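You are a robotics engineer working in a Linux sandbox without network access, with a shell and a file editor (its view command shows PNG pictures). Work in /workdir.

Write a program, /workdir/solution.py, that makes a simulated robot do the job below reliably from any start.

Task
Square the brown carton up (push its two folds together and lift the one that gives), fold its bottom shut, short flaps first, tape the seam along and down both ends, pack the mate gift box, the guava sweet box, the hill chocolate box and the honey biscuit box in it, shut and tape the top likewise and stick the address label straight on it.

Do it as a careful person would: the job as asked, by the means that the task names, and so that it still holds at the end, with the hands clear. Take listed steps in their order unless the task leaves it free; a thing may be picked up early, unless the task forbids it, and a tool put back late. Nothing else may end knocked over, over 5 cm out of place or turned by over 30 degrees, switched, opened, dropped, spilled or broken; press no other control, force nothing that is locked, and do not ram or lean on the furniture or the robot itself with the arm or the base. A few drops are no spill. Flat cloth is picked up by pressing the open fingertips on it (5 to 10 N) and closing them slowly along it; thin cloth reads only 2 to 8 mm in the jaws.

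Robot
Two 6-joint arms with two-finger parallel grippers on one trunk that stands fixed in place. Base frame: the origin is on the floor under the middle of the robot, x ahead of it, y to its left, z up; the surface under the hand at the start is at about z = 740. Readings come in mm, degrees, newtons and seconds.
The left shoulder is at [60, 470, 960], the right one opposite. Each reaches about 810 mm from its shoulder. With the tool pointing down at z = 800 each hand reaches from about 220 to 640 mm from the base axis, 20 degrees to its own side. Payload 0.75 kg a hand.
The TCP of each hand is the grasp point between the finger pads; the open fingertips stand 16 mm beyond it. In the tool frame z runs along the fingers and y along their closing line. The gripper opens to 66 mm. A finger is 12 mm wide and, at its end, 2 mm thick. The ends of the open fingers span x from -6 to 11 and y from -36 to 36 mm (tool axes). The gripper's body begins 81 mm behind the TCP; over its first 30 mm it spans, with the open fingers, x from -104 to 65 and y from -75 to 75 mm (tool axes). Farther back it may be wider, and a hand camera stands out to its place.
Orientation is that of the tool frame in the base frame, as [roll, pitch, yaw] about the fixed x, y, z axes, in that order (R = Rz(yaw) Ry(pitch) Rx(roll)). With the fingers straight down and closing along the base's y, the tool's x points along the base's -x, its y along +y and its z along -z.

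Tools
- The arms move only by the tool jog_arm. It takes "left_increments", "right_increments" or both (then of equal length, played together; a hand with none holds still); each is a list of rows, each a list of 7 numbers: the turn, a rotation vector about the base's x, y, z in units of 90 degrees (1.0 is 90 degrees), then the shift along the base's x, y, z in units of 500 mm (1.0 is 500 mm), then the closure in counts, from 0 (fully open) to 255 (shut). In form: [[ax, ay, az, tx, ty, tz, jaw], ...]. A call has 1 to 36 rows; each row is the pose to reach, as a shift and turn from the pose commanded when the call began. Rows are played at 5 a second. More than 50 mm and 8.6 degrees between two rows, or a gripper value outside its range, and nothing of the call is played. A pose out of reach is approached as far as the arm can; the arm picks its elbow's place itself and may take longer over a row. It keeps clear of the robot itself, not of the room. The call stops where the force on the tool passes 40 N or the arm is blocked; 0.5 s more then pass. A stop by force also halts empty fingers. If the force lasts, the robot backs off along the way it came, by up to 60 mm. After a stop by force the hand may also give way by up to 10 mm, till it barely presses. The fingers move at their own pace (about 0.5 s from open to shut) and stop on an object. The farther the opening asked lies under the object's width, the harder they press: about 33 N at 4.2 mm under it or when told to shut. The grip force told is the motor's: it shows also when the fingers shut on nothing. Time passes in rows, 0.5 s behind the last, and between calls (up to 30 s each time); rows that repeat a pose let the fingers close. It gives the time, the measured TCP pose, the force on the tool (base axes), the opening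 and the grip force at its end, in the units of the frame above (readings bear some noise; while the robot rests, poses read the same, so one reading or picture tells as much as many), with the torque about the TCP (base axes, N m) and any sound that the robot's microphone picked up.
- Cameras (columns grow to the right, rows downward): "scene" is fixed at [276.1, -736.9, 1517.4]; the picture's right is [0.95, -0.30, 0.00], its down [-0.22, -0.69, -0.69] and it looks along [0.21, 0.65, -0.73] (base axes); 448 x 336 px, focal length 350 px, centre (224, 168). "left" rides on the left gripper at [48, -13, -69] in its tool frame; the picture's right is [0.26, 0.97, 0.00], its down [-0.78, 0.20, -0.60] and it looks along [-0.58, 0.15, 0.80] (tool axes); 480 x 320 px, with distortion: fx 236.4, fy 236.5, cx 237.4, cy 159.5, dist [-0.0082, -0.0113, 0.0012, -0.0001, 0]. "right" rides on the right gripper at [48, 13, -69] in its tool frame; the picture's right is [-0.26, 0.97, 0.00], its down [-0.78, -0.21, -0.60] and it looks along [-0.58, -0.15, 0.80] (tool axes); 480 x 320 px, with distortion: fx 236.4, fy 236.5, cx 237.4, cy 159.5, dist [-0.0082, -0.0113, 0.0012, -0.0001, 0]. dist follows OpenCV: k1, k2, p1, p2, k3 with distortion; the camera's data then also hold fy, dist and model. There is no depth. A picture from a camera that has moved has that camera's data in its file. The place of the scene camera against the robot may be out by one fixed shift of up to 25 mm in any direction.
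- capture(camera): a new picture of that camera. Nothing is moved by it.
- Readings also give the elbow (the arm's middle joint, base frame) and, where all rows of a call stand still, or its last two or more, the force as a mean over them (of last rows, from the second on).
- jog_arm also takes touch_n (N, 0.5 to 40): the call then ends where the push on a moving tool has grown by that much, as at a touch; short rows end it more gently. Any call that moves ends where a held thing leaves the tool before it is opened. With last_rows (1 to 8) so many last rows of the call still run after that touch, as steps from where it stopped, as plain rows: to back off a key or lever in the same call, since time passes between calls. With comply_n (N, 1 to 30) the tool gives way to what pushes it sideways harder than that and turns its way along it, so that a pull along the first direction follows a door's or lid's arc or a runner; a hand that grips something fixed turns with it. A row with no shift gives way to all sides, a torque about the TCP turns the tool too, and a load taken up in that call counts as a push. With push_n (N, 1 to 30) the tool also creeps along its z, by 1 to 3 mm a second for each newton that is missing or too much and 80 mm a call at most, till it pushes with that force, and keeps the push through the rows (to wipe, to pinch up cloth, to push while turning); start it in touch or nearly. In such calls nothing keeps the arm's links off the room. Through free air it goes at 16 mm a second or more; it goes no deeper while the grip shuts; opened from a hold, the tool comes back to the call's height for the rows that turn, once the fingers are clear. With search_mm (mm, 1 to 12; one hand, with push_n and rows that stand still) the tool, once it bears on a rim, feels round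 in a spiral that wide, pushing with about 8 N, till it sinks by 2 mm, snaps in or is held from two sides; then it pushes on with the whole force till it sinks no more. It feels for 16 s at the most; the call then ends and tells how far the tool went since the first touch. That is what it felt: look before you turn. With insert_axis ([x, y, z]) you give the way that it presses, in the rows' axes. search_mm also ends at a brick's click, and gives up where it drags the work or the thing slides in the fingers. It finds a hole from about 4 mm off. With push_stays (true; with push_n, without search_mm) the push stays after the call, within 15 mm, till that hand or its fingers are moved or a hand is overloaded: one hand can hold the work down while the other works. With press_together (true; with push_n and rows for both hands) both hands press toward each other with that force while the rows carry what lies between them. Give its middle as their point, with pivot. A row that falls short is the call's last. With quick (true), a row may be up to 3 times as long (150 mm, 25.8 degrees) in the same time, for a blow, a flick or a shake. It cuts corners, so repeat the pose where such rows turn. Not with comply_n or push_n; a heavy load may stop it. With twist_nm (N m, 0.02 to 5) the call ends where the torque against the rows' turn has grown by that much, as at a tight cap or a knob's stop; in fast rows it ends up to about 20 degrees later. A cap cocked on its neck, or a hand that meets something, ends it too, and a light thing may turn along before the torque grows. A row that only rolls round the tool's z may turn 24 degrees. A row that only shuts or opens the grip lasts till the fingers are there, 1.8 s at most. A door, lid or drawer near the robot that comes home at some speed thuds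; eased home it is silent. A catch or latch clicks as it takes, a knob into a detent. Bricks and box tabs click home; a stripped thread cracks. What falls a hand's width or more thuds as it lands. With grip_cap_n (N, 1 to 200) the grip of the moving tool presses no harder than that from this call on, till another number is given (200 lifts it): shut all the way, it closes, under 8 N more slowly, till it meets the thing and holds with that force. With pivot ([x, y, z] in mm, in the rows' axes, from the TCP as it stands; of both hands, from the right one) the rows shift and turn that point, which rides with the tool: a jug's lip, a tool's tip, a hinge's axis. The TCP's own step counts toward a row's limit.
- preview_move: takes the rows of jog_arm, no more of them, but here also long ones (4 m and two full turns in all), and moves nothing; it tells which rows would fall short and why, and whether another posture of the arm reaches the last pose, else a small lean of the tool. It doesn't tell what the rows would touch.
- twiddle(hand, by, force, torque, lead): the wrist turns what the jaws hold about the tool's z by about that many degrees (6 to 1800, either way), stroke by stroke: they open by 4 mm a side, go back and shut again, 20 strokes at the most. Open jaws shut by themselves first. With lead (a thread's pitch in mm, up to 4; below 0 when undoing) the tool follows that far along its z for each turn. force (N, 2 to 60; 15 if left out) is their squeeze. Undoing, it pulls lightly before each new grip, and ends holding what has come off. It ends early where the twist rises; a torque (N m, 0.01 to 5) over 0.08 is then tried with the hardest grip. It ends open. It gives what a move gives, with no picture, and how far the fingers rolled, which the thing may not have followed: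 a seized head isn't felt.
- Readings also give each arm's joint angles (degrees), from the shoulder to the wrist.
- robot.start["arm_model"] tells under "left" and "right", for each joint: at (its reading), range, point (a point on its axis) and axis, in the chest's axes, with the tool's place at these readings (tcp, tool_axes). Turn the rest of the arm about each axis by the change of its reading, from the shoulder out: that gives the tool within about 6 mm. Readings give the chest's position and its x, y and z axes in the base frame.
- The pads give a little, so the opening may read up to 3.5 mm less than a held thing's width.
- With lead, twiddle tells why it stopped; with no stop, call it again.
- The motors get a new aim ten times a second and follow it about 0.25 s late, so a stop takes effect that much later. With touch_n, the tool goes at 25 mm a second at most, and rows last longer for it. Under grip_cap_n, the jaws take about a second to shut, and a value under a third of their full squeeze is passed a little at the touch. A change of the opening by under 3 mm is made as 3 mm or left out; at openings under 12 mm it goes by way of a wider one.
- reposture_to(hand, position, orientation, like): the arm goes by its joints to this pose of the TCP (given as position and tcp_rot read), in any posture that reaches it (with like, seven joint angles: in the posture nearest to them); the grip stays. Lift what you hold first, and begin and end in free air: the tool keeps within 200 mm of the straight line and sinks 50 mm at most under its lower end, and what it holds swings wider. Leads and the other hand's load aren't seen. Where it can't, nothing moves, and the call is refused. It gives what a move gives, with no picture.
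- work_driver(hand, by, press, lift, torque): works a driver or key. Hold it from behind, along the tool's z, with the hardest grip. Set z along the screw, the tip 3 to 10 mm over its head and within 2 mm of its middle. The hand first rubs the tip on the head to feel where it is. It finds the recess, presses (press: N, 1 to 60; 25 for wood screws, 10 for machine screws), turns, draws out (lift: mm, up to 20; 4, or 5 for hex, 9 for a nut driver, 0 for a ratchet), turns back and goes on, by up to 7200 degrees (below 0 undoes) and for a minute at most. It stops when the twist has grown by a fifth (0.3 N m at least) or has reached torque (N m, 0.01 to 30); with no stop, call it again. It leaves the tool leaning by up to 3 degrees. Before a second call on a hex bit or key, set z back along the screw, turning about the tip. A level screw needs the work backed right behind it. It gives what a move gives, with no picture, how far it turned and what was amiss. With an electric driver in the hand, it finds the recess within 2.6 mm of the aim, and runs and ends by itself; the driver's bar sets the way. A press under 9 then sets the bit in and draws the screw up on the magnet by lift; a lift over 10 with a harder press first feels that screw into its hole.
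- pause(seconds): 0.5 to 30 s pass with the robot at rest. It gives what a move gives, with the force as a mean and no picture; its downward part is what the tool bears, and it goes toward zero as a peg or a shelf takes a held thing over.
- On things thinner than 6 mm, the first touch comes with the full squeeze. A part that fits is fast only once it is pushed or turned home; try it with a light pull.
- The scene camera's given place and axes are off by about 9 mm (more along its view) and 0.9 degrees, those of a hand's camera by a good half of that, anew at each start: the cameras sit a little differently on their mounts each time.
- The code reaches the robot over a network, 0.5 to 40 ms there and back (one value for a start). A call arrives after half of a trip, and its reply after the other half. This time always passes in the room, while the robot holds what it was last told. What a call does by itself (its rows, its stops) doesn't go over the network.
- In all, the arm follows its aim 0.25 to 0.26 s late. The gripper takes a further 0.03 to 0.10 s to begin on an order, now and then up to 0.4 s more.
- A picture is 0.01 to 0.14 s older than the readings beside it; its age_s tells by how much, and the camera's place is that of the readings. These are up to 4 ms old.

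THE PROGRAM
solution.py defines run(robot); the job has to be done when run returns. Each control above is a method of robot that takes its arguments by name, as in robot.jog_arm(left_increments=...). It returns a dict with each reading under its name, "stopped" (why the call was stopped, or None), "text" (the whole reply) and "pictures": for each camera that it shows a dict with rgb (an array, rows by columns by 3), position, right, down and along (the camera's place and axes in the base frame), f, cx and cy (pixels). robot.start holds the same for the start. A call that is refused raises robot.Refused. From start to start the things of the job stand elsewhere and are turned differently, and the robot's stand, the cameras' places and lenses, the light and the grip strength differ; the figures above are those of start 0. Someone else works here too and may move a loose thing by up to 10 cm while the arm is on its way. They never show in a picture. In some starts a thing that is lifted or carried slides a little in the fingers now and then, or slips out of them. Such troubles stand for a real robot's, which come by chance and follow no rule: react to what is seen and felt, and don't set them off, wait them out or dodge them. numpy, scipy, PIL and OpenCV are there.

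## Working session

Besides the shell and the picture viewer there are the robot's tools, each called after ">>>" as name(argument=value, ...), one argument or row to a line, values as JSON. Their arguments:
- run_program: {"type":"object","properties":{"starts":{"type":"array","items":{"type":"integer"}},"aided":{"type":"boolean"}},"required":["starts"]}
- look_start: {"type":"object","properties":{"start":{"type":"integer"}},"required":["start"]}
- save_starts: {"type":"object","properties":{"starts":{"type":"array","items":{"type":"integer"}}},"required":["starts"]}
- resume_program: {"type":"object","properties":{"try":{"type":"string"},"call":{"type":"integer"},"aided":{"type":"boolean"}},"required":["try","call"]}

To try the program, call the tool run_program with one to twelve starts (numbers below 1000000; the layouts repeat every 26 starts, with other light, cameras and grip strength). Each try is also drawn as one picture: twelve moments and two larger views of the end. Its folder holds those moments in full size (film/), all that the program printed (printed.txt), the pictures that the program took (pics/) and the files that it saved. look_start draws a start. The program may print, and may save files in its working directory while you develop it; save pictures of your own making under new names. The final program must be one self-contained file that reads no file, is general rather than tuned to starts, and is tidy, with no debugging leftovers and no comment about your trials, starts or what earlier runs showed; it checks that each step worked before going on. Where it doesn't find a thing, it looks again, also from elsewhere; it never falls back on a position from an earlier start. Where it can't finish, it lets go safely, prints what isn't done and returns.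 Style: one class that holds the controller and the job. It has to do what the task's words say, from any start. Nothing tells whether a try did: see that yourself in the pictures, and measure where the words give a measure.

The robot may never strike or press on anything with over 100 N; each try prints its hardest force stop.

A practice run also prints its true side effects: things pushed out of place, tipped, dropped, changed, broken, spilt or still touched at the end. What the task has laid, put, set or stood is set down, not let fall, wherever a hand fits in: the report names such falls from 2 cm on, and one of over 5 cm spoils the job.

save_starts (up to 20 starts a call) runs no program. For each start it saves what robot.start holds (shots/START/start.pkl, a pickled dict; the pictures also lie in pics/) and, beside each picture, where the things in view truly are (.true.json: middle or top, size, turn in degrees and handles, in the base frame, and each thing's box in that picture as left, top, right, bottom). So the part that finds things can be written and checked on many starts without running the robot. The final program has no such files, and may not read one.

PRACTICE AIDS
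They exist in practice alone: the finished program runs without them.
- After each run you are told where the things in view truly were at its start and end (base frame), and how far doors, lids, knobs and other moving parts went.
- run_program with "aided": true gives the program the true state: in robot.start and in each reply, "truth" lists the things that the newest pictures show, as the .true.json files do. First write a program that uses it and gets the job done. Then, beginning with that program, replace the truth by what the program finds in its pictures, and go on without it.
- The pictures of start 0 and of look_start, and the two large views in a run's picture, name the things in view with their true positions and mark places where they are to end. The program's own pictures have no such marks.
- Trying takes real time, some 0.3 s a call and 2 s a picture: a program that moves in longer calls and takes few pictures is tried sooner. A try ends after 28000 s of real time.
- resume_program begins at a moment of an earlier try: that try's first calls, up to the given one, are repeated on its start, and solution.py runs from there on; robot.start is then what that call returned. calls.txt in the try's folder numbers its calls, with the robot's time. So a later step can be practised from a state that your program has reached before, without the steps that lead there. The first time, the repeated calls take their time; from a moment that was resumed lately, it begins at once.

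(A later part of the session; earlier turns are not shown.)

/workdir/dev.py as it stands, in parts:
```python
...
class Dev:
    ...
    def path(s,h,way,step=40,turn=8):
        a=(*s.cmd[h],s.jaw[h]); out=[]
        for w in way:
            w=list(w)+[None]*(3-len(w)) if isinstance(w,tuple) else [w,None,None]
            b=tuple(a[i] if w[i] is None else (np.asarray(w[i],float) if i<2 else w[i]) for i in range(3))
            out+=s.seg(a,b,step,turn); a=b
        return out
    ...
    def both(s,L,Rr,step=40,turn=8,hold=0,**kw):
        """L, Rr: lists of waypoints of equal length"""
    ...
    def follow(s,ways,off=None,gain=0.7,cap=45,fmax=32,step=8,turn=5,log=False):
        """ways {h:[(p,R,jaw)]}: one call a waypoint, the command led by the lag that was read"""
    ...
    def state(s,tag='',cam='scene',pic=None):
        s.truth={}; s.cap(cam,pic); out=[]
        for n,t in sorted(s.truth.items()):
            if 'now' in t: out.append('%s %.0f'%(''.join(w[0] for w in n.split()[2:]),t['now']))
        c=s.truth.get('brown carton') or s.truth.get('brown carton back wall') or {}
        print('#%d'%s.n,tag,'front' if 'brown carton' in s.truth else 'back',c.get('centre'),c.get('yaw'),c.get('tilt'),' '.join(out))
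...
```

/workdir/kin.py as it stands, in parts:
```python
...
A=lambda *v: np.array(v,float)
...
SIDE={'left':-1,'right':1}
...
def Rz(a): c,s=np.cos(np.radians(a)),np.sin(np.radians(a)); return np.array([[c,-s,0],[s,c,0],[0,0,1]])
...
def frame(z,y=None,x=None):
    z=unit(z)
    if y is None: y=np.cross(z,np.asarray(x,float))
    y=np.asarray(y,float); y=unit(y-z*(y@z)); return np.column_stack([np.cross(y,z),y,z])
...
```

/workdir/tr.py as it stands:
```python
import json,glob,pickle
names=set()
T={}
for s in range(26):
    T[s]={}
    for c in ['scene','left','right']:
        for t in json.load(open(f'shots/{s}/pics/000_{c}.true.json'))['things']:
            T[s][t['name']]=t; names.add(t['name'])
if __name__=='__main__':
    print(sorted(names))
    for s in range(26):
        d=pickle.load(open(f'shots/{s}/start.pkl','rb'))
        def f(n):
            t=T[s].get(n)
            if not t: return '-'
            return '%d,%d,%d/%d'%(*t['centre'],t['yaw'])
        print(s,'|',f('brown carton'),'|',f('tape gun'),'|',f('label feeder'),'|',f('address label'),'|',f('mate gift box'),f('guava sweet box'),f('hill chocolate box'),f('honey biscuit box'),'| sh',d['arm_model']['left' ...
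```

```bash
cd /workdir; ls; cat solution.py; cat dev.py
```

```text
__pycache__
cam.py
dev.py
dry.py
fric.py
kin.py
mont.py
pics
runs
shots
solution.py
start0
tr.py
view
vw.py
import sys; sys.path.insert(0,'/workdir')
from dev import *
def wipe(h,c,l,n,a,w=66,r=66,dz=0,tau=0,back=0,dn=15):
    """outer fingertip on a short flap; w: opening"""
    out=-SIDE[h]*np.cross(Z,n); a,tau=np.radians([a,tau]); f=Z*np.cos(a)-out*np.sin(a); nn=out*np.cos(a)+Z*np.sin(a)
    z=-Z*np.cos(tau)-out*np.sin(tau); z=z*np.cos(0.17)+n*np.sin(0.17); R=frame(z,x=-n); y=R[:,1]*np.sign(R[:,1]@out)
    return (c+Z*(923+dz)-SIDE[h]*122*l+dn*n+r*f+2*nn-w/2*y-R@A(0,0,16+back),R,255*(1-w/66) if w>4 else 255)
def run(robot):
    d=Dev(robot,(40,58))
    c,l,n=A(371.2,-67.5,0),Rz(-1)@Y,Rz(-18)@X
    op=lambda h,**k: (*wipe(h,c,l,n,0,3.5,**k)[:2],0)
    d.play({h:d.jpath(h,*op(h,back=70,tau=15)) for h in SIDE},quiet=True)
    d.both(*[[op(h,back=35,tau=8),op(h)] for h in SIDE],step=15,quiet=True)
    d.both(*[[wipe(h,c,l,n,0,3.5)] for h in SIDE],hold=3,quiet=True)
    n=Rz(2)@np.cross(l,Z)
    d.both(*[[wipe(h,c,l,n,0,3.5)] for h in SIDE],turn=4,hold=1,quiet=True); d.state('sq')
    off=None
    for k,seq in enumerate([((8,12),(16,18),(24,24)),((34,30),(46,36),(60,40)),((75,40),(90,40)),((102,40),(114,40),(124,40))]):
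        off=d.follow({h:[wipe(h,c,l,n,a,w,tau=min(a/5,15),r=66-max(0,a-90)/4) for a,w in seq] for h in SIDE},off,log=k>0); d.state('%d'%seq[-1][0],pic='a%d'%(k+3))
        if not off: return
    d.both(*[[wipe(h,c,l,n,100,40,dz=125,tau=28)] for h in SIDE],step=25,quiet=True); d.state('up',pic='a7')
import re, glob, os, sys, time, pickle, json
import numpy as np, cv2
from kin import *
np.set_printoptions(precision=1,suppress=True,linewidth=200)
class Dev:
    def __init__(s,robot,src=None):
        s.robot=robot; s.r=robot.start; s.n=0
        s.truth={}
        if src:
            st=pickle.load(open(glob.glob('/workdir/runs/%03d_start%d/state.pkl'%(src[0],startno()))[0],'rb'))
            s.hist={k:v for k,v in st.items() if k<=src[1]}
            s.n=src[1]; s.cmd,s.jaw,s.r=pickle.loads(st[src[1]])
        else:
            s.hist={}
            s.cmd={h:s.pose(h) for h in SIDE}; s.jaw={h:0 for h in SIDE}
        s.note(robot.start)
    def note(s,r):
        for t in r.get('truth',[]) or []: s.truth[t['name']]=t
    def save(s):
        s.hist[s.n]=pickle.dumps((s.cmd,s.jaw,{k:v for k,v in s.r.items() if k not in('pictures','truth','text')}))
        pickle.dump(s.hist,open('state.pkl','wb'))
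    def call(s,name,**kw):
        r=getattr(s.robot,name)(**kw); s.n+=1; s.note(r)
        if 'left_position' in r: s.r=r
        s.save()
        return r
    def pose(s,h): return np.array(s.r[h+'_position'],float),rpy(s.r[h+'_tcp_rot'])
    def q(s,h): return np.delete(s.r[h+'_joint angles'],2)
    def show(s,h,tag=''):
        p,R=s.pose(h); c,C=s.cmd[h]
        print('#%d %s %s p'%(s.n,tag,h[0]),p,'e',p-c,logr(R@C.T),'F',np.array(s.r.get(h+'_mean force',s.r[h+'_force'])),'w',s.r[h+'_grip_width'],'q',np.round(s.q(h)).astype(int))
    def cap(s,cam,name=None):
        r=s.call('capture',camera=cam); P=r['pictures'][cam]; s.last=r
        if name: cv2.imwrite(name+'.png',P['rgb'][...,::-1])
        return P
    def play(s,rows,quiet=False,**kw):
        """rows: {hand:[(p,R,jaw)]} absolute commanded poses"""
        n=max(len(v) for v in rows.values())
        rows={h:list(v)+[v[-1]]*(n-len(v)) for h,v in rows.items()}
        for a in range(0,n,36):
            args={}; c0=dict(s.cmd)
            for h,v in rows.items():
                c,C=s.cmd[h]
                args[h+'_increments']=[[*map(float,logr(R@C.T)/90),*map(float,(p-c)/500),float(j)] for p,R,j in v[a:a+36]]
            r=s.call('jog_arm',**args,**kw)
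            for h,v in rows.items():
                p,R,j=v[a:a+36][-1]; s.cmd[h]=(p,R); s.jaw[h]=j
            if r['stopped']:
                if not(quiet and 'as was asked' in r['stopped']): print('  STOP',r['stopped'].replace("the commanded pose now lies on the row's line, as far along as the tool got",'~').replace('the force on the tool changed by as much as was asked','touch'))
                for h,v in rows.items():
                    P=np.array([c0[h][0]]+[w[0] for w in v[a:a+36]]); Rs=[c0[h][1]]+[w[1] for w in v[a:a+36]]
                    m=re.search(r'row (\d+)',r['stopped']); k=int(m.group(1)) if m else len(P)-1
                    k=min(k,len(P)-1); u=P[k]-P[k-1]; p=s.pose(h)[0]
                    if "row's line" in r['stopped']:
                        s.cmd[h]=(P[k-1]+u*((p-P[k-1])@u/max(u@u,1e-6)),Rs[k])
                    else: s.cmd[h]=s.pose(h)
            extra=[l for l in r['text'].split('\n') if not l.startswith(('left_','right_','chest','time_s','left joints','right joints','stopped in'))]
            extra=[l for l in extra if not l.startswith('stops so far')]
            if extra: print('  ',extra)
            if any('out of reach' in l for l in extra): raise RuntimeError('out of reach')
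            s.save()
            if r['stopped']: break
        if not quiet:
            for h in rows: s.show(h)
        return r
    def seg(s,a,b,step=40,turn=8,n=None):
        (p,R,j),(p2,R2,j2)=a,b
        w=logr(R2@R.T)
        if n is None: n=max(1,int(np.ceil(max(np.linalg.norm(p2-p)/step,np.linalg.norm(w)/turn))))
        return [(p+(p2-p)*k/n,rv(w*k/n)@R,j2) for k in range(1,n+1)]
    def path(s,h,way,step=40,turn=8):
        a=(*s.cmd[h],s.jaw[h]); out=[]
        for w in way:
            w=list(w)+[None]*(3-len(w)) if isinstance(w,tuple) else [w,None,None]
            b=tuple(a[i] if w[i] is None else (np.asarray(w[i],float) if i<2 else w[i]) for i in range(3))
            out+=s.seg(a,b,step,turn); a=b
        return out
    def go(s,h,*way,step=40,turn=8,hold=0,**kw):
        rows=s.path(h,way,step,turn); rows+=[rows[-1]]*hold
        return s.play({h:rows},**kw)
    def jpath(s,h,p,R,jaw=None,flip=False):
        q0=s.q(h); q0i=ik(h,*s.cmd[h],flip=q0[4]<0)
        if q0i is not None and np.abs(q0i-q0).max()<30: q0=q0i
        q1=ik(h,p,R,flip)
        if margin(q1)<0: print('  UNREACHABLE',h,p,q1)
        j=s.jaw[h] if jaw is None else jaw
        for n in range(1,200):
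            P=[fk(h,q0+(q1-q0)*k/n) for k in range(0,n+1)]
            if all(np.linalg.norm(a[0]-b[0])<48 and np.linalg.norm(logr(a[1]@b[1].T))<8.3 for a,b in zip(P,P[1:])): break
        return s.seg((*s.cmd[h],j),(*P[1],j),48,8.3)+[(a,b,j) for a,b in P[2:]]
    def jgo(s,h,p,R,jaw=None,flip=False,hold=0,**kw):
        rows=s.jpath(h,np.asarray(p,float),R,jaw,flip); rows+=[rows[-1]]*hold
        return s.play({h:rows},**kw)
    def grip(s,h,j,n=3,**kw):
        return s.play({h:[(*s.cmd[h],j)]*n},**kw)
    def lookpose(s,h,eye,at,up=None,tilt=18,roll=0):
        """tool pose whose camera is at eye and sees 'at' tilt degrees off the tool's z"""
        d=unit(np.asarray(at,float)-eye)
        if up is None: up=shoulder(h)-eye; up[2]=-400
        R=frame(d,x=up)@Rz(roll)@Ry(tilt)
        return np.asarray(eye,float)-R@A(48,13*SIDE[h],-69),R
    def carton(s):
        out=[]
        for n,t in sorted(s.truth.items()):
            if 'now' in t: out.append('%s %.0f'%(''.join(w[0] for w in n.split()[2:]),t['now']))
        c=s.truth.get('brown carton',{})
        print('  carton',c.get('centre'),'yaw',c.get('yaw'),'tilt',c.get('tilt'),' '.join(out))

    def both(s,L,Rr,step=40,turn=8,hold=0,**kw):
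        """L, Rr: lists of waypoints of equal length"""
        rows={'left':[],'right':[]}; a={h:(*s.cmd[h],s.jaw[h]) for h in rows}
        for wl,wr in zip(L,Rr):
            b={}
            for h,w in (('left',wl),('right',wr)):
                w=list(w)+[None]*(3-len(w)) if isinstance(w,tuple) else [w,None,None]
                b[h]=tuple(a[h][i] if w[i] is None else (np.asarray(w[i],float) if i<2 else w[i]) for i in range(3))
            n=max(len(s.seg(a[h],b[h],step,turn)) for h in rows)
            for h in rows: rows[h]+=s.seg(a[h],b[h],n=n)
            a=b
        for h in rows: rows[h]+=[rows[h][-1]]*hold
        return s.play(rows,**kw)
    def c(s,h): return s.cmd[h][0]
    def tip(s,h,t): p,R=s.pose(h); return p+R@t
    def settle(s,goals,tol=1.0,n=5,rot=True):
        """goals {h:(p,R)}: corrects the command till the reading is at the goal"""
        for k in range(n):
            rows={}; bad=False
            for h,(p,R) in goals.items():
                m,M=s.pose(h); c,C=s.cmd[h]; e=p-m; w=logr(R@M.T)*rot
                bad|=np.linalg.norm(e)>tol
                rows[h]=s.seg((c,C,s.jaw[h]),(c+e,rv(w)@C,s.jaw[h]))
            if not bad: return
            s.play(rows,quiet=True)
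    def follow(s,ways,off=None,gain=0.7,cap=45,fmax=32,step=8,turn=5,log=False):
        """ways {h:[(p,R,jaw)]}: one call a waypoint, the command led by the lag that was read"""
        off=off or {h:np.zeros(3) for h in ways}
        for k in range(len(next(iter(ways.values())))):
            b={h:(v[k][0]+off[h],v[k][1],v[k][2] if len(v[k])>2 else s.jaw[h]) for h,v in ways.items()}
            n=max(len(s.seg((*s.cmd[h],0),b[h],step,turn)) for h in b)
            r=s.play({h:s.seg((*s.cmd[h],s.jaw[h]),b[h],n=n) for h in b},quiet=True)
            for h,v in ways.items():
                e=v[k][0]-s.pose(h)[0]; o=off[h]+gain*e; off[h]=o*min(1,cap/np.linalg.norm(o+1e-9))
                if log: print('   #%d'%s.n,h[0],'miss',-e,'off',off[h],'F',s.F(h))
            if r['stopped'] or max(np.linalg.norm(s.F(h)) for h in ways)>fmax: print('   follow ended'); return None
        return off
    def touch(s,h,u,dist=40,n=5):
        u=unit(u); p0=s.pose(h)[0]
        for k in range(6):
            a=s.pose(h)[0]; rest=dist-(a-p0)@u
            r=s.go(h,s.c(h)+u*max(rest,12),step=5,touch_n=n,quiet=True)
            if not r['stopped']: return False
            if k and (s.pose(h)[0]-a)@u<1.5: return True
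    def ang(s,n): 
        t=s.truth.get('brown carton '+n); return t['now'] if t else float('nan')
    def state(s,tag='',cam='scene',pic=None):
        s.truth={}; s.cap(cam,pic); out=[]
        for n,t in sorted(s.truth.items()):
            if 'now' in t: out.append('%s %.0f'%(''.join(w[0] for w in n.split()[2:]),t['now']))
        c=s.truth.get('brown carton') or s.truth.get('brown carton back wall') or {}
        print('#%d'%s.n,tag,'front' if 'brown carton' in s.truth else 'back',c.get('centre'),c.get('yaw'),c.get('tilt'),' '.join(out))
    def F(s,h): return np.array(s.r.get(h+'_mean force',s.r[h+'_force']))
def startno(): return int(os.getcwd().split('start')[-1])
def gunR(e,t=-X):
    e=np.radians(e); gx=-(np.cos(e)*t+np.sin(e)*Z); gy=-np.sin(e)*t+np.cos(e)*Z
    return np.column_stack([gx,gy,np.cross(gx,gy)])
FL=np.diag([-1.,1,-1])
def gunpose(P,e,t=-X,gx=-52,beta=0):
    G=gunR(e,t); return np.asarray(P,float)-G@A(141.5-gx,-33.5,0),G@Ry(-beta)@FL
def wallpose(h,C,G,phi,gap,ds=35,tau=30,da=0,cam=1):
    """both fingertips across an end wall; G=(axis bottom->top, long to the left, front->back)"""
    a,l,n=G.T; sg=-SIDE[h]; phi,tau=np.radians([phi,tau])
    w=n*np.sin(phi)-l*np.cos(phi); o=sg*(l*np.sin(phi)+n*np.cos(phi))
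    z=-o*np.cos(tau)+a*np.sin(tau); R=frame(z,x=cam*a)
    return C+sg*(118+gap)*l+2*o+ds*w+da*a-R@A(0,0,16),R
def flappose(H,out,a,gam,r=64,dl=0,back=0,cam=1):
    """pinch of a standing flap with hinge middle H, outward normal out, folded inward by a;
    the hand leans by gam toward Z x out, its camera to that side (cam=1) or the other"""
    out=unit(out); l=np.cross(Z,out); a,g=np.radians([a,gam]); f=Z*np.cos(a)-out*np.sin(a)
    z=-f*np.cos(g)-l*np.sin(g)
    return H+r*f+dl*l-back*z,frame(z,x=cam*l)
def standing(d):
    """centre, long axis (right->left), cross direction (front->back) of the standing carton from the truth"""
    P={}
    for k in ('left','right','front','back'):
        t=d.truth.get('brown carton' if k=='front' else 'brown carton %s wall'%k)
        if t: P[k]=A(*t['centre'][:2],0); continue
        for e in ('bottom','top'):
            t=d.truth.get('brown carton %s %s flap'%(k,e))
            if t: P[k]=A(*t['pivot'][:2],0)
    c=np.mean([(P[a]+P[b])/2 for a,b in (('left','right'),('front','back')) if a in P and b in P],0)
    l=unit(P['left']-c if 'left' in P else c-P['right']); w=unit(P['back']-c if 'back' in P else c-P['front'])
    return c,l,w
```

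```bash
cd /workdir; cat kin.py; cat dry.py; cat cam.py; cat vw.py
```

```text
import numpy as np
from scipy.spatial.transform import Rotation as Rot
A=lambda *v: np.array(v,float)
X,Y,Z=np.eye(3)
SIDE={'left':-1,'right':1}
LO=A(-175,-104,33,-175,-105,-175); HI=A(175,70,178,175,126,175)
def rpy(a): return Rot.from_euler('xyz',a,degrees=True).as_matrix()
def torpy(R): return Rot.from_matrix(R).as_euler('xyz',degrees=True)
def rv(v): return Rot.from_rotvec(np.radians(np.asarray(v,float))).as_matrix()
def logr(R): return np.degrees(Rot.from_matrix(R).as_rotvec())
def Rx(a): c,s=np.cos(np.radians(a)),np.sin(np.radians(a)); return np.array([[1,0,0],[0,c,-s],[0,s,c]])
def Ry(a): c,s=np.cos(np.radians(a)),np.sin(np.radians(a)); return np.array([[c,0,s],[0,1,0],[-s,0,c]])
def Rz(a): c,s=np.cos(np.radians(a)),np.sin(np.radians(a)); return np.array([[c,-s,0],[s,c,0],[0,0,1]])
def unit(v):
    v=np.asarray(v,float); return v/np.linalg.norm(v)
def frame(z,y=None,x=None):
    z=unit(z)
    if y is None: y=np.cross(z,np.asarray(x,float))
    y=np.asarray(y,float); y=unit(y-z*(y@z)); return np.column_stack([np.cross(y,z),y,z])
def wrap(a): return (a+180)%360-180
L1=np.hypot(300,60); OFF=np.degrees(np.arctan2(60,300)); L2=300.; L3=199.7
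def shoulder(h): return A(60,-470*SIDE[h],960)
def fk(h,q,full=False):
    s=SIDE[h]; B=Rz(s*q[0]); E=shoulder(h)+B@Ry(q[1]+OFF)@Z*L1
    F=B@Ry(q[1]+q[2]); W=E+F@Z*L2
    R=F@Rz(s*q[3])@Ry(q[4])@Rz(s*q[5]); p=W+R@Z*L3
    return (p,R,E,W) if full else (p,R)
def ik(h,p,R,flip=False):
    s=SIDE[h]; W=np.asarray(p,float)-R@Z*L3-shoulder(h)
    az=np.degrees(np.arctan2(W[1],W[0])); r=np.hypot(W[0],W[1]); d=np.linalg.norm(W)
    c=(d*d-L1*L1-L2*L2)/(2*L1*L2)
    if abs(c)>1: return None
    bend=np.arccos(c); a=np.degrees(np.arctan2(r,W[2])-np.arctan2(L2*np.sin(bend),L1+L2*np.cos(bend)))
    q2=a-OFF; q3=np.degrees(bend)+OFF
    M=(Rz(az)@Ry(q2+q3)).T@R
    q5=np.degrees(np.arccos(np.clip(M[2,2],-1,1))); q4=np.degrees(np.arctan2(M[1,2],M[0,2])); q6=np.degrees(np.arctan2(M[2,1],-M[2,0]))
    if flip: q4,q5,q6=wrap(q4+180),-q5,wrap(q6+180)
    return A(s*az,q2,q3,s*q4,q5,s*q6)
def margin(q): return -99 if q is None else min((q-LO).min(),(HI-q).min())
if __name__=='__main__':
    import pickle
    for s in (0,5,9):
      d=pickle.load(open(f'shots/{s}/start.pkl','rb'))
      for h in SIDE:
        q=np.delete(d[h+'_joint angles'],2); p,R=fk(h,q)
        print(np.round(p-d[h+'_position'],1),np.round(logr(R@rpy(d[h+'_tcp_rot']).T),2),np.round(ik(h,d[h+'_position'],rpy(d[h+'_tcp_rot']))-q,2))
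# kinematic dry run of solution.py: python3 dry.py START [RUN CALL]
import warnings; warnings.simplefilter("ignore")
import sys,os,pickle,glob,runpy,numpy as np
sys.path.insert(0,'/workdir')
from kin import *
from tr import T
n=int(sys.argv[1])
class Mock:
    class Refused(Exception): pass
    def __init__(s):
        s.start=pickle.load(open(f'/workdir/shots/{n%26}/start.pkl','rb'))
        s.truth=list(T[n%26].values())+[dict(name='red tape gun',centre=[480,-560,769],yaw=10,tilt=0,foot_top_z=[740,798])]
        s.start['truth']=s.truth
        s.r={k:v for k,v in s.start.items() if k!='pictures'}
        s.cmd={h:(np.array(s.r[h+'_position']),rpy(s.r[h+'_tcp_rot'])) for h in SIDE}
        if len(sys.argv)>2:
            st=pickle.load(open(glob.glob('/workdir/runs/%03d_start%d/state.pkl'%(int(sys.argv[2]),n))[0],'rb'))
            s.cmd,_,r=pickle.loads(st[int(sys.argv[3])]); s.r.update(r); s.cmd=dict(s.cmd)
        s.t=0;s.k=0;s.pics=0
    def out(s): s.k+=1; return dict(s.r,stopped=None,text='',truth=s.truth,time_s=s.t)
    def jog_arm(s,**kw):
        for h in SIDE:
            rows=kw.get(h+'_increments')
            if not rows: continue
            c,C=s.cmd[h]; prev=(c,C); bad=None; hit=None; pv=np.array(kw.get('pivot',(0,0,0)),float)
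            for w in rows:
                D=rv(np.array(w[:3])*90); p,R=c+np.array(w[3:6])*500+pv-D@pv,D@C
                if not kw.get('quick') and (np.linalg.norm(p-prev[0])>50 or np.linalg.norm(logr(R@prev[1].T))>8.6): print('DRY: row too long',s.k+1,h)
                prev=(p,R); q0=np.delete(s.r[h+'_joint angles'],2); c_=[ik(h,p,R,f) for f in (0,1)]
                if c_[0] is None: bad=(p,None); continue
                q=min((q0+wrap(v-q0) for v in c_),key=lambda v:np.abs(v-q0).sum())
                if margin(q)<3: bad=(p,q)
                s.r[h+'_joint angles']=np.insert(np.clip(q,LO,HI),2,0)
                Wp=fk(h,q,1)[3]
                for nm,pt in (('wrist',Wp-Z*35),('lump',p+R@A(-120,0,-95)),('lump',p+R@A(-120,0,-140)),('cam',p+R@A(72,0,-69)),('rail',p+R@A(0,75,-95)-Z*20*(1-abs(R[2,1]))),('rail',p+R@A(0,-75,-95)-Z*20*(1-abs(R[2,1])))):
                    if pt[2]<742 or (pt[0]<195 and pt[2]<838): hit=(nm,np.round(pt))
            if hit: print('DRY: hits table/platform in call',s.k+1,h,hit)
            if bad: print('DRY: out of reach in call',s.k+1,h,np.round(bad[0]),None if bad[1] is None else np.round(bad[1]))
            s.r[h+'_grip_width']=max(3,66*(1-w[6]/255)); s.cmd[h]=prev; s.r[h+'_position']=prev[0]; s.r[h+'_tcp_rot']=torpy(prev[1]); L=len(rows)
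        s.t+=L*0.2+0.5
        return s.out()
    def capture(s,camera): s.pics+=1; return dict(s.out(),pictures={camera:s.start['pictures'][camera]})
    def pause(s,seconds): s.t+=seconds; return s.out()
m=Mock(); os.makedirs(f'/tmp/dry_start{n}',exist_ok=True); os.chdir(f'/tmp/dry_start{n}')
import io,contextlib
buf=io.StringIO()
try:
    with contextlib.redirect_stdout(buf): runpy.run_path('/workdir/solution.py')['run'](m)
finally:
    print('\n'.join(l for l in buf.getvalue().split('\n') if 'DRY' in l or 'UNREACH' in l)); print('calls',m.k,'time',round(m.t),'pics',m.pics)
import json,glob,cv2,numpy as np
def load(path):
    P=json.load(open(path[:-4]+'.json')); P['rgb']=cv2.imread(path)[...,::-1].copy()
    for k in ('position','right','down','along'): P[k]=np.array(P[k],float)
    return P
def pics(run,pat='*'):
    return [load(f) for f in sorted(glob.glob('/workdir/runs/%03d_*/pics/%s.png'%(run,pat)))]
def K(P): return np.array([[P['f'],0,P['cx']],[0,P.get('fy',P['f']),P['cy']],[0,0,1]])
def D(P): return np.array(P.get('dist',np.zeros(5)),float)
def Rc(P): return np.column_stack([P['right'],P['down'],P['along']])
def proj(P,pts):
    pts=np.asarray(pts,float); c=(pts.reshape(-1,3)-P['position'])@Rc(P)
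    z=np.maximum(c[:,2],1e-3); x,y=c[:,0]/z,c[:,1]/z; k1,k2,p1,p2,k3=D(P); r=np.minimum(x*x+y*y,2.5)
    g=1+k1*r+k2*r*r+k3*r**3
    xd=x*g+2*p1*x*y+p2*(r+2*x*x); yd=y*g+p1*(r+2*y*y)+2*p2*x*y
    k=K(P); return np.stack([k[0,0]*xd+k[0,2],k[1,1]*yd+k[1,2]],-1).reshape(pts.shape[:-1]+(2,))
def ray(P,uv):
    uv=np.asarray(uv,float); n=cv2.undistortPoints(uv.reshape(-1,1,2),K(P),D(P)).reshape(-1,2)
    return (np.column_stack([n,np.ones(len(n))])@Rc(P).T).reshape(uv.shape[:-1]+(3,))
def onz(P,uv,z):
    d=ray(P,uv); return P['position']+d*((z-P['position'][2])/d[...,2])[...,None]
def ortho(P,o,ex,ey,xr,yr,s=2):
    xs=np.arange(xr[0],xr[1],1/s); ys=np.arange(yr[1],yr[0],-1/s)
    G=np.asarray(o,float)+xs[None,:,None]*np.asarray(ex,float)+ys[:,None,None]*np.asarray(ey,float)
    uv=proj(P,G).astype(np.float32)
    return cv2.remap(P['rgb'],uv[...,0],uv[...,1],cv2.INTER_CUBIC)
def grid(im,xr,yr,s,step=20):
    im=im.copy()
    for x in range(int(np.ceil(xr[0]/step))*step,int(xr[1]),step):
        u=int((x-xr[0])*s); im[:,u]=im[:,u]//2+100; cv2.putText(im,str(x),(u+1,10),0,0.35,(255,255,0),1)
    for y in range(int(np.ceil(yr[0]/step))*step+step,int(yr[1]),step):
        v=int((yr[1]-y)*s); im[v]=im[v]//2+100; cv2.putText(im,str(y),(1,v-1),0,0.35,(255,255,0),1)
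    return im
def save(n,im): cv2.imwrite('/workdir/view/'+n+'.png',np.ascontiguousarray(im[...,::-1]))
import sys,cv2,numpy as np,glob
# usage: vw.py run cols scale name1 name2 ...   (names ending with ~ are turned by 180)
def main(run,cols,scale,names,out='view/a.png'):
    import os
    if os.path.exists(out): os.remove(out)
    R=glob.glob('/workdir/runs/%03d_%s'%(int(run.split('_')[0]),'start'+run.split('_')[1] if '_' in run else '*'))[0]+'/'
    fs=[]
    for n in names:
        fl=n.endswith('~'); n=n.rstrip('~')
        fs+=[(f,fl) for f in sorted(glob.glob(R+n+'.png'))]
    ims=[]
    for f,fl in fs:
        i=cv2.imread(f)
        if fl: i=np.ascontiguousarray(i[::-1,::-1])
        i=cv2.resize(i,None,fx=scale,fy=scale,interpolation=cv2.INTER_CUBIC if scale>1 else cv2.INTER_AREA)
        cv2.putText(i,f.split('/')[-1][:-4],(3,14),cv2.FONT_HERSHEY_SIMPLEX,0.5,(0,255,255),1); ims.append(i)
    h=max(i.shape[0] for i in ims); w=max(i.shape[1] for i in ims)
    M=np.zeros(((len(ims)+cols-1)//cols*h,cols*w,3),np.uint8)
    for k,i in enumerate(ims):
        r,c=divmod(k,cols); M[r*h:r*h+i.shape[0],c*w:c*w+i.shape[1]]=i
    cv2.imwrite(out,M)
if __name__=='__main__': main(sys.argv[1],int(sys.argv[2]),float(sys.argv[3]),sys.argv[4:])
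```

>>> resume_program(
  try="040_start13",
  call=58,
  aided=true,
)

```text
start 13: the program ran to its end; ended at 84 s after 16 calls; force stops 0; side effects: parcel left bottom is still touched; parcel right bottom is still touched; picture: runs/041_start13/film.png
truly, at the start (base frame, mm): brown carton middle [417.0, -67.0, 742.0], turned -90.0 degrees; mate gift box middle [360.0, 134.0, 760.0], turned 50.0 degrees; brown carton inside top [372.0, -67.0, 828.0], turned -90.0 degrees; guava sweet box middle [309.0, 264.0, 757.0], turned -138.0 degrees; hill chocolate box middle [490.0, 172.0, 753.0], turned -16.0 degrees; honey biscuit box middle [434.0, 314.0, 760.0], turned -30.0 degrees; address label middle [613.0, 115.0, 815.0], turned -76.0 degrees; brown carton left bottom flap middle [327.0, -31.0, 749.0], turned to 0.0 degrees (shut 90.0, open 0.0); brown carton front bottom flap middle [323.0, -66.0, 742.0], turned to 0.0 degrees (shut 90.0, open 0.0); brown carton left wall middle [417.0, -32.0, 749.0], turned to 2.0 degrees (shut 90.0, open 0.0); brown carton left top flap middle [507.0, -32.0, 749.0], turned to 0.0 degrees (shut 90.0, open 0.0); brown carton back bottom flap middle [322.0, -236.0, 752.0], turned to 0.0 degrees (shut 90.0, open 0.0); brown carton front top flap middle [510.0, -68.0, 742.0], turned to 0.0 degrees (shut 90.0, open 0.0); brown carton back wall middle [416.0, -237.0, 752.0], turned to 178.0 degrees (shut 90.0, open 0.0); brown carton back top flap middle [509.0, -237.0, 752.0], turned to 0.0 degrees (shut 90.0, open 0.0); label feeder middle [638.0, 121.0, 777.0], turned -76.0 degrees
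truly, at the end (base frame, mm): brown carton middle [299.0, -61.0, 876.0], turned -93.0 degrees; mate gift box middle [360.0, 134.0, 760.0], turned 50.0 degrees; brown carton inside top [386.0, -66.0, 921.0], turned -93.0 degrees; guava sweet box middle [309.0, 264.0, 757.0], turned -138.0 degrees; hill chocolate box middle [490.0, 172.0, 753.0], turned -16.0 degrees; honey biscuit box middle [434.0, 314.0, 760.0], turned -30.0 degrees; address label middle [613.0, 115.0, 815.0], turned -76.0 degrees; brown carton right bottom flap middle [383.0, -148.0, 923.0], turned to 89.3 degrees (shut 90.0, open 0.0); brown carton left bottom flap middle [388.0, 10.0, 925.0], turned to 87.1 degrees (shut 90.0, open 0.0); brown carton back bottom flap middle [473.0, -77.0, 970.0], turned to -1.5 degrees (shut 90.0, open 0.0); brown carton left wall middle [392.0, 53.0, 876.0], turned to 87.7 degrees (shut 90.0, open 0.0); brown carton right wall middle [379.0, -191.0, 876.0], turned to 87.7 degrees (shut 90.0, open 0.0); brown carton back wall middle [472.0, -77.0, 876.0], turned to 92.3 degrees (shut 90.0, open 0.0); brown carton front bottom flap middle [298.0, -61.0, 970.0], turned to -1.4 degrees (shut 90.0, open 0.0); brown carton left top flap middle [392.0, 53.0, 786.0], turned to -0.0 degrees (shut 90.0, open 0.0); brown carton right top flap middle [378.0, -191.0, 786.0], turned to -0.0 degrees (shut 90.0, open 0.0)
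truly, parts that move: brown carton left bottom flap turns from 90 (shut) to 0 (open) degrees: 0 at the start, 0 to 87.2 on the way, 87.1 at the end; brown carton front bottom flap turns from 90 (shut) to 0 (open) degrees: 0 at the start, -2.1 to 0 on the way, -1.4 at the end; brown carton left wall turns from 90 (shut) to 0 (open) degrees: 2 at the start, 2 to 90.8 on the way, 87.7 at the end; brown carton left top flap turns from 90 (shut) to 0 (open) degrees: 0 at the start, 0 to 0 on the way, -0 at the end; brown carton back bottom flap turns from 90 (shut) to 0 (open) degrees: 0 at the start, -3.3 to 0 on the way, -1.5 at the end; brown carton front top flap turns from 90 (shut) to 0 (open) degrees: 0 at the start, 0 to 0 on the way, 0 at the end; brown carton back wall turns from 90 (shut) to 0 (open) degrees: 178 at the start, 89.2 to 178 on the way, 92.3 at the end; brown carton back top flap turns from 90 (shut) to 0 (open) degrees: 0 at the start, 0 to 8.2 on the way, 7.4 at the end
#63 sq front [286.0, -60.0, 877.0] -91.0 90 bbf -1 bw 89 fbf 0 lbf 2 ltf -0 lw 91 rbf -0 rtf -0 rw 91
#67 24 front [289.0, -56.0, 877.0] -93.0 90 bbf -1 btf 0 bw 93 fbf 0 lbf 20 ltf -0 lw 87 rbf 18 rw 87
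   #68 l miss [ 3.2  1.7 -0.7] off [-13.6 -12.1   3.6] F [-2.9 12.6 -2.1]
   #68 r miss [1.9 0.3 0. ] off [-8.2 10.5  3.7] F [-3.4 -8.   0.6]
   #69 l miss [6.6 5.9 5.5] off [-18.2 -16.2  -0.3] F [-6.8 21.1  1. ]
   #69 r miss [ 6.  -4.7  6.3] off [-12.4  13.7  -0.7] F [ -0.8 -13.3   5.5]
   #70 l miss [18.1 11.7  5.4] off [-30.9 -24.5  -4. ] F [ 4.3 12.8 10.5]
   #70 r miss [ 16.8 -14.2   5.8] off [-24.2  23.7  -4.7] F [  0.9 -18.9   8. ]
#71 60 front [298.0, -59.0, 876.0] -93.0 90 bbf -2 btf 8 bw 94 fbf -1 lbf 47 ltf -0 lw 86 rbf 52 rw 86
   #72 l miss [21.2 13.4  3. ] off [-36.  -26.6  -4.8] F [ 5.1 18.6  9.6]
   #72 r miss [ 18.9 -16.6   3.4] off [-32.4  30.6  -6.1] F [  0.8 -27.   13.2]
  STOP stopped in row 3 (right hand): the arm was blocked (hand on the other arm); the commanded pose is now the measured one
   #73 l miss [24.  19.1  2.8] off [-35.7 -27.   -4.6] F [-3.1  3.2  0.3]
   #73 r miss [ 20.3 -17.8   1.8] off [-32.9  30.3  -5.2] F [-0.6 -0.3 -0.3]
   follow ended
#74 90 front [299.0, -61.0, 876.0] -93.0 90 bbf -2 bw 92 fbf -1 lbf 87 ltf -0 lw 88 rbf 89 rtf -0 rw 88
```

```bash
cd /workdir; python3 vw.py 41 2 1.6 a3 a4 a5; cat runs/041_start13/printed.txt | head -30
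```

```text
#63 sq front [286.0, -60.0, 877.0] -91.0 90 bbf -1 bw 89 fbf 0 lbf 2 ltf -0 lw 91 rbf -0 rtf -0 rw 91
#67 24 front [289.0, -56.0, 877.0] -93.0 90 bbf -1 btf 0 bw 93 fbf 0 lbf 20 ltf -0 lw 87 rbf 18 rw 87
   #68 l miss [ 3.2  1.7 -0.7] off [-13.6 -12.1   3.6] F [-2.9 12.6 -2.1]
   #68 r miss [1.9 0.3 0. ] off [-8.2 10.5  3.7] F [-3.4 -8.   0.6]
   #69 l miss [6.6 5.9 5.5] off [-18.2 -16.2  -0.3] F [-6.8 21.1  1. ]
   #69 r miss [ 6.  -4.7  6.3] off [-12.4  13.7  -0.7] F [ -0.8 -13.3   5.5]
   #70 l miss [18.1 11.7  5.4] off [-30.9 -24.5  -4. ] F [ 4.3 12.8 10.5]
   #70 r miss [ 16.8 -14.2   5.8] off [-24.2  23.7  -4.7] F [  0.9 -18.9   8. ]
#71 60 front [298.0, -59.0, 876.0] -93.0 90 bbf -2 btf 8 bw 94 fbf -1 lbf 47 ltf -0 lw 86 rbf 52 rw 86
   #72 l miss [21.2 13.4  3. ] off [-36.  -26.6  -4.8] F [ 5.1 18.6  9.6]
   #72 r miss [ 18.9 -16.6   3.4] off [-32.4  30.6  -6.1] F [  0.8 -27.   13.2]
  STOP stopped in row 3 (right hand): the arm was blocked (hand on the other arm); the commanded pose is now the measured one
   #73 l miss [24.  19.1  2.8] off [-35.7 -27.   -4.6] F [-3.1  3.2  0.3]
   #73 r miss [ 20.3 -17.8   1.8] off [-32.9  30.3  -5.2] F [-0.6 -0.3 -0.3]
   follow ended
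#74 90 front [299.0, -61.0, 876.0] -93.0 90 bbf -2 bw 92 fbf -1 lbf 87 ltf -0 lw 88 rbf 89 rtf -0 rw 88
```

View /workdir/runs/041_start13/film.png

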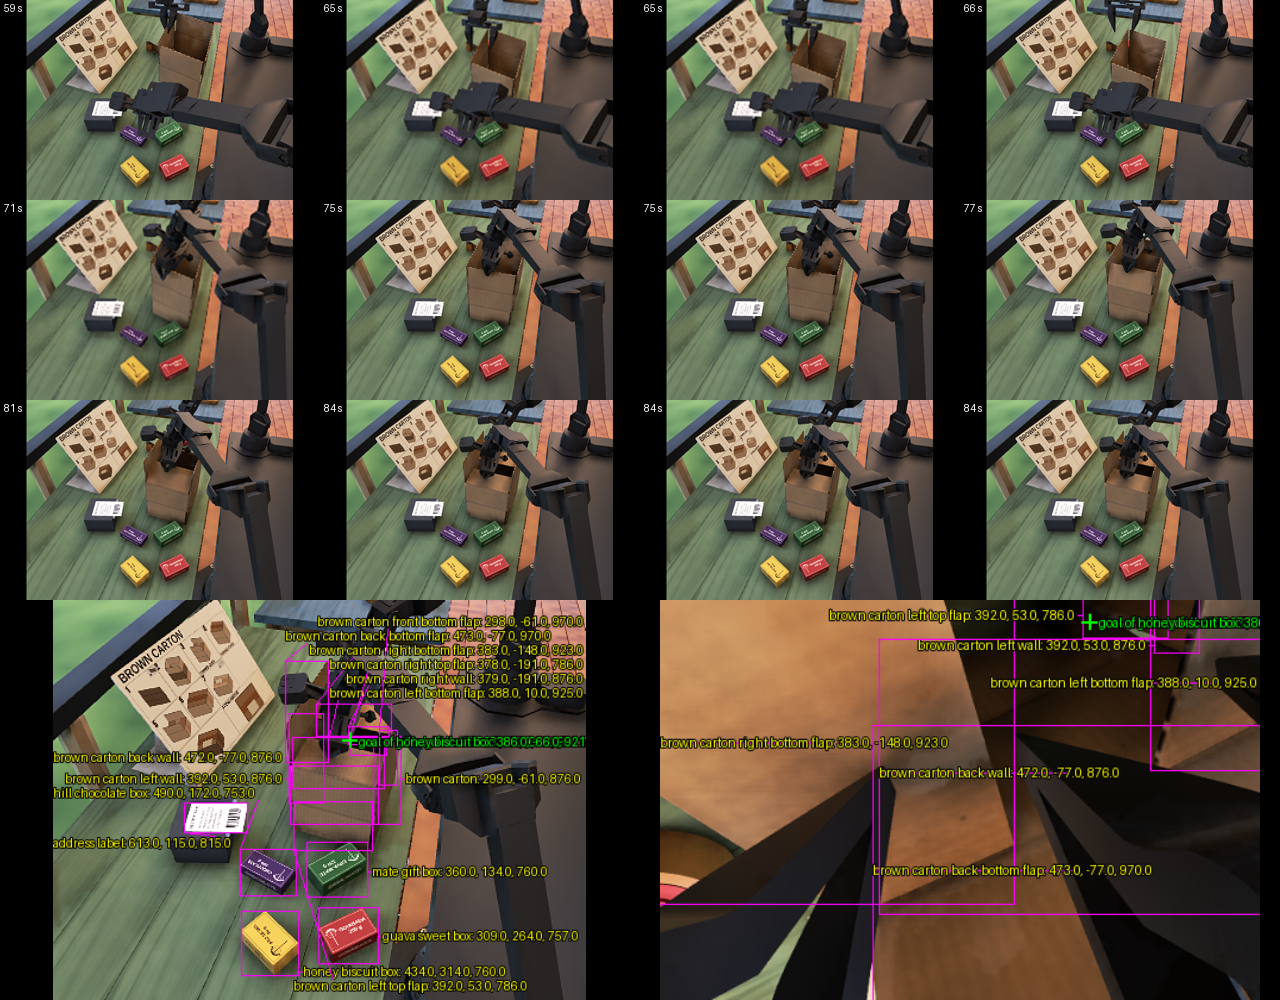

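```bash
cd /workdir; cat > solution.py <<'EOF'
import sys; sys.path.insert(0,'/workdir')
from dev import *
def wipe(h,c,l,n,a,w=66,r=66,dz=0,tau=0,back=0,dn=15):
    """outer fingertip on a short flap; w: opening"""
    out=-SIDE[h]*np.cross(Z,n); a,tau=np.radians([a,tau]); f=Z*np.cos(a)-out*np.sin(a); nn=out*np.cos(a)+Z*np.sin(a)
    z=-Z*np.cos(tau)-out*np.sin(tau); z=z*np.cos(0.17)+n*np.sin(0.17); R=frame(z,x=-n); y=R[:,1]*np.sign(R[:,1]@out)
    return (c+Z*(923+dz)-SIDE[h]*122*l+dn*n+r*f+2*nn-w/2*y-R@A(0,0,16+back),R,255*(1-w/66) if w>4 else 255)
def run(robot):
    d=Dev(robot,(41,71))
    c,l,n=A(371.2,-67.5,0),Rz(-1)@Y,Rz(-18)@X
    n=Rz(2)@np.cross(l,Z)
    off={h:d.c(h)-wipe(h,c,l,n,60,40,tau=12)[0] for h in SIDE}
    for k,seq in enumerate([((75,36),(90,32)),((102,30),(114,30)),((124,30),(132,30))]):
        off=d.follow({h:[wipe(h,c,l,n,a,w,tau=min((a-30)/2,30),r=66-max(0,a-90)/4) for a,w in seq] for h in SIDE},off,log=True); d.state('%d'%seq[-1][0],pic='a%d'%(k+3))
        if not off: break
    d.both(*[[wipe(h,c,l,n,100,30,dz=30,tau=30),wipe(h,c,l,n,100,30,dz=125,tau=35)] for h in SIDE],step=25,quiet=True); d.state('up',pic='a7')
EOF
python3 dry.py 13 41 71
```

```text
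calls 11 time 8 pics 4
```

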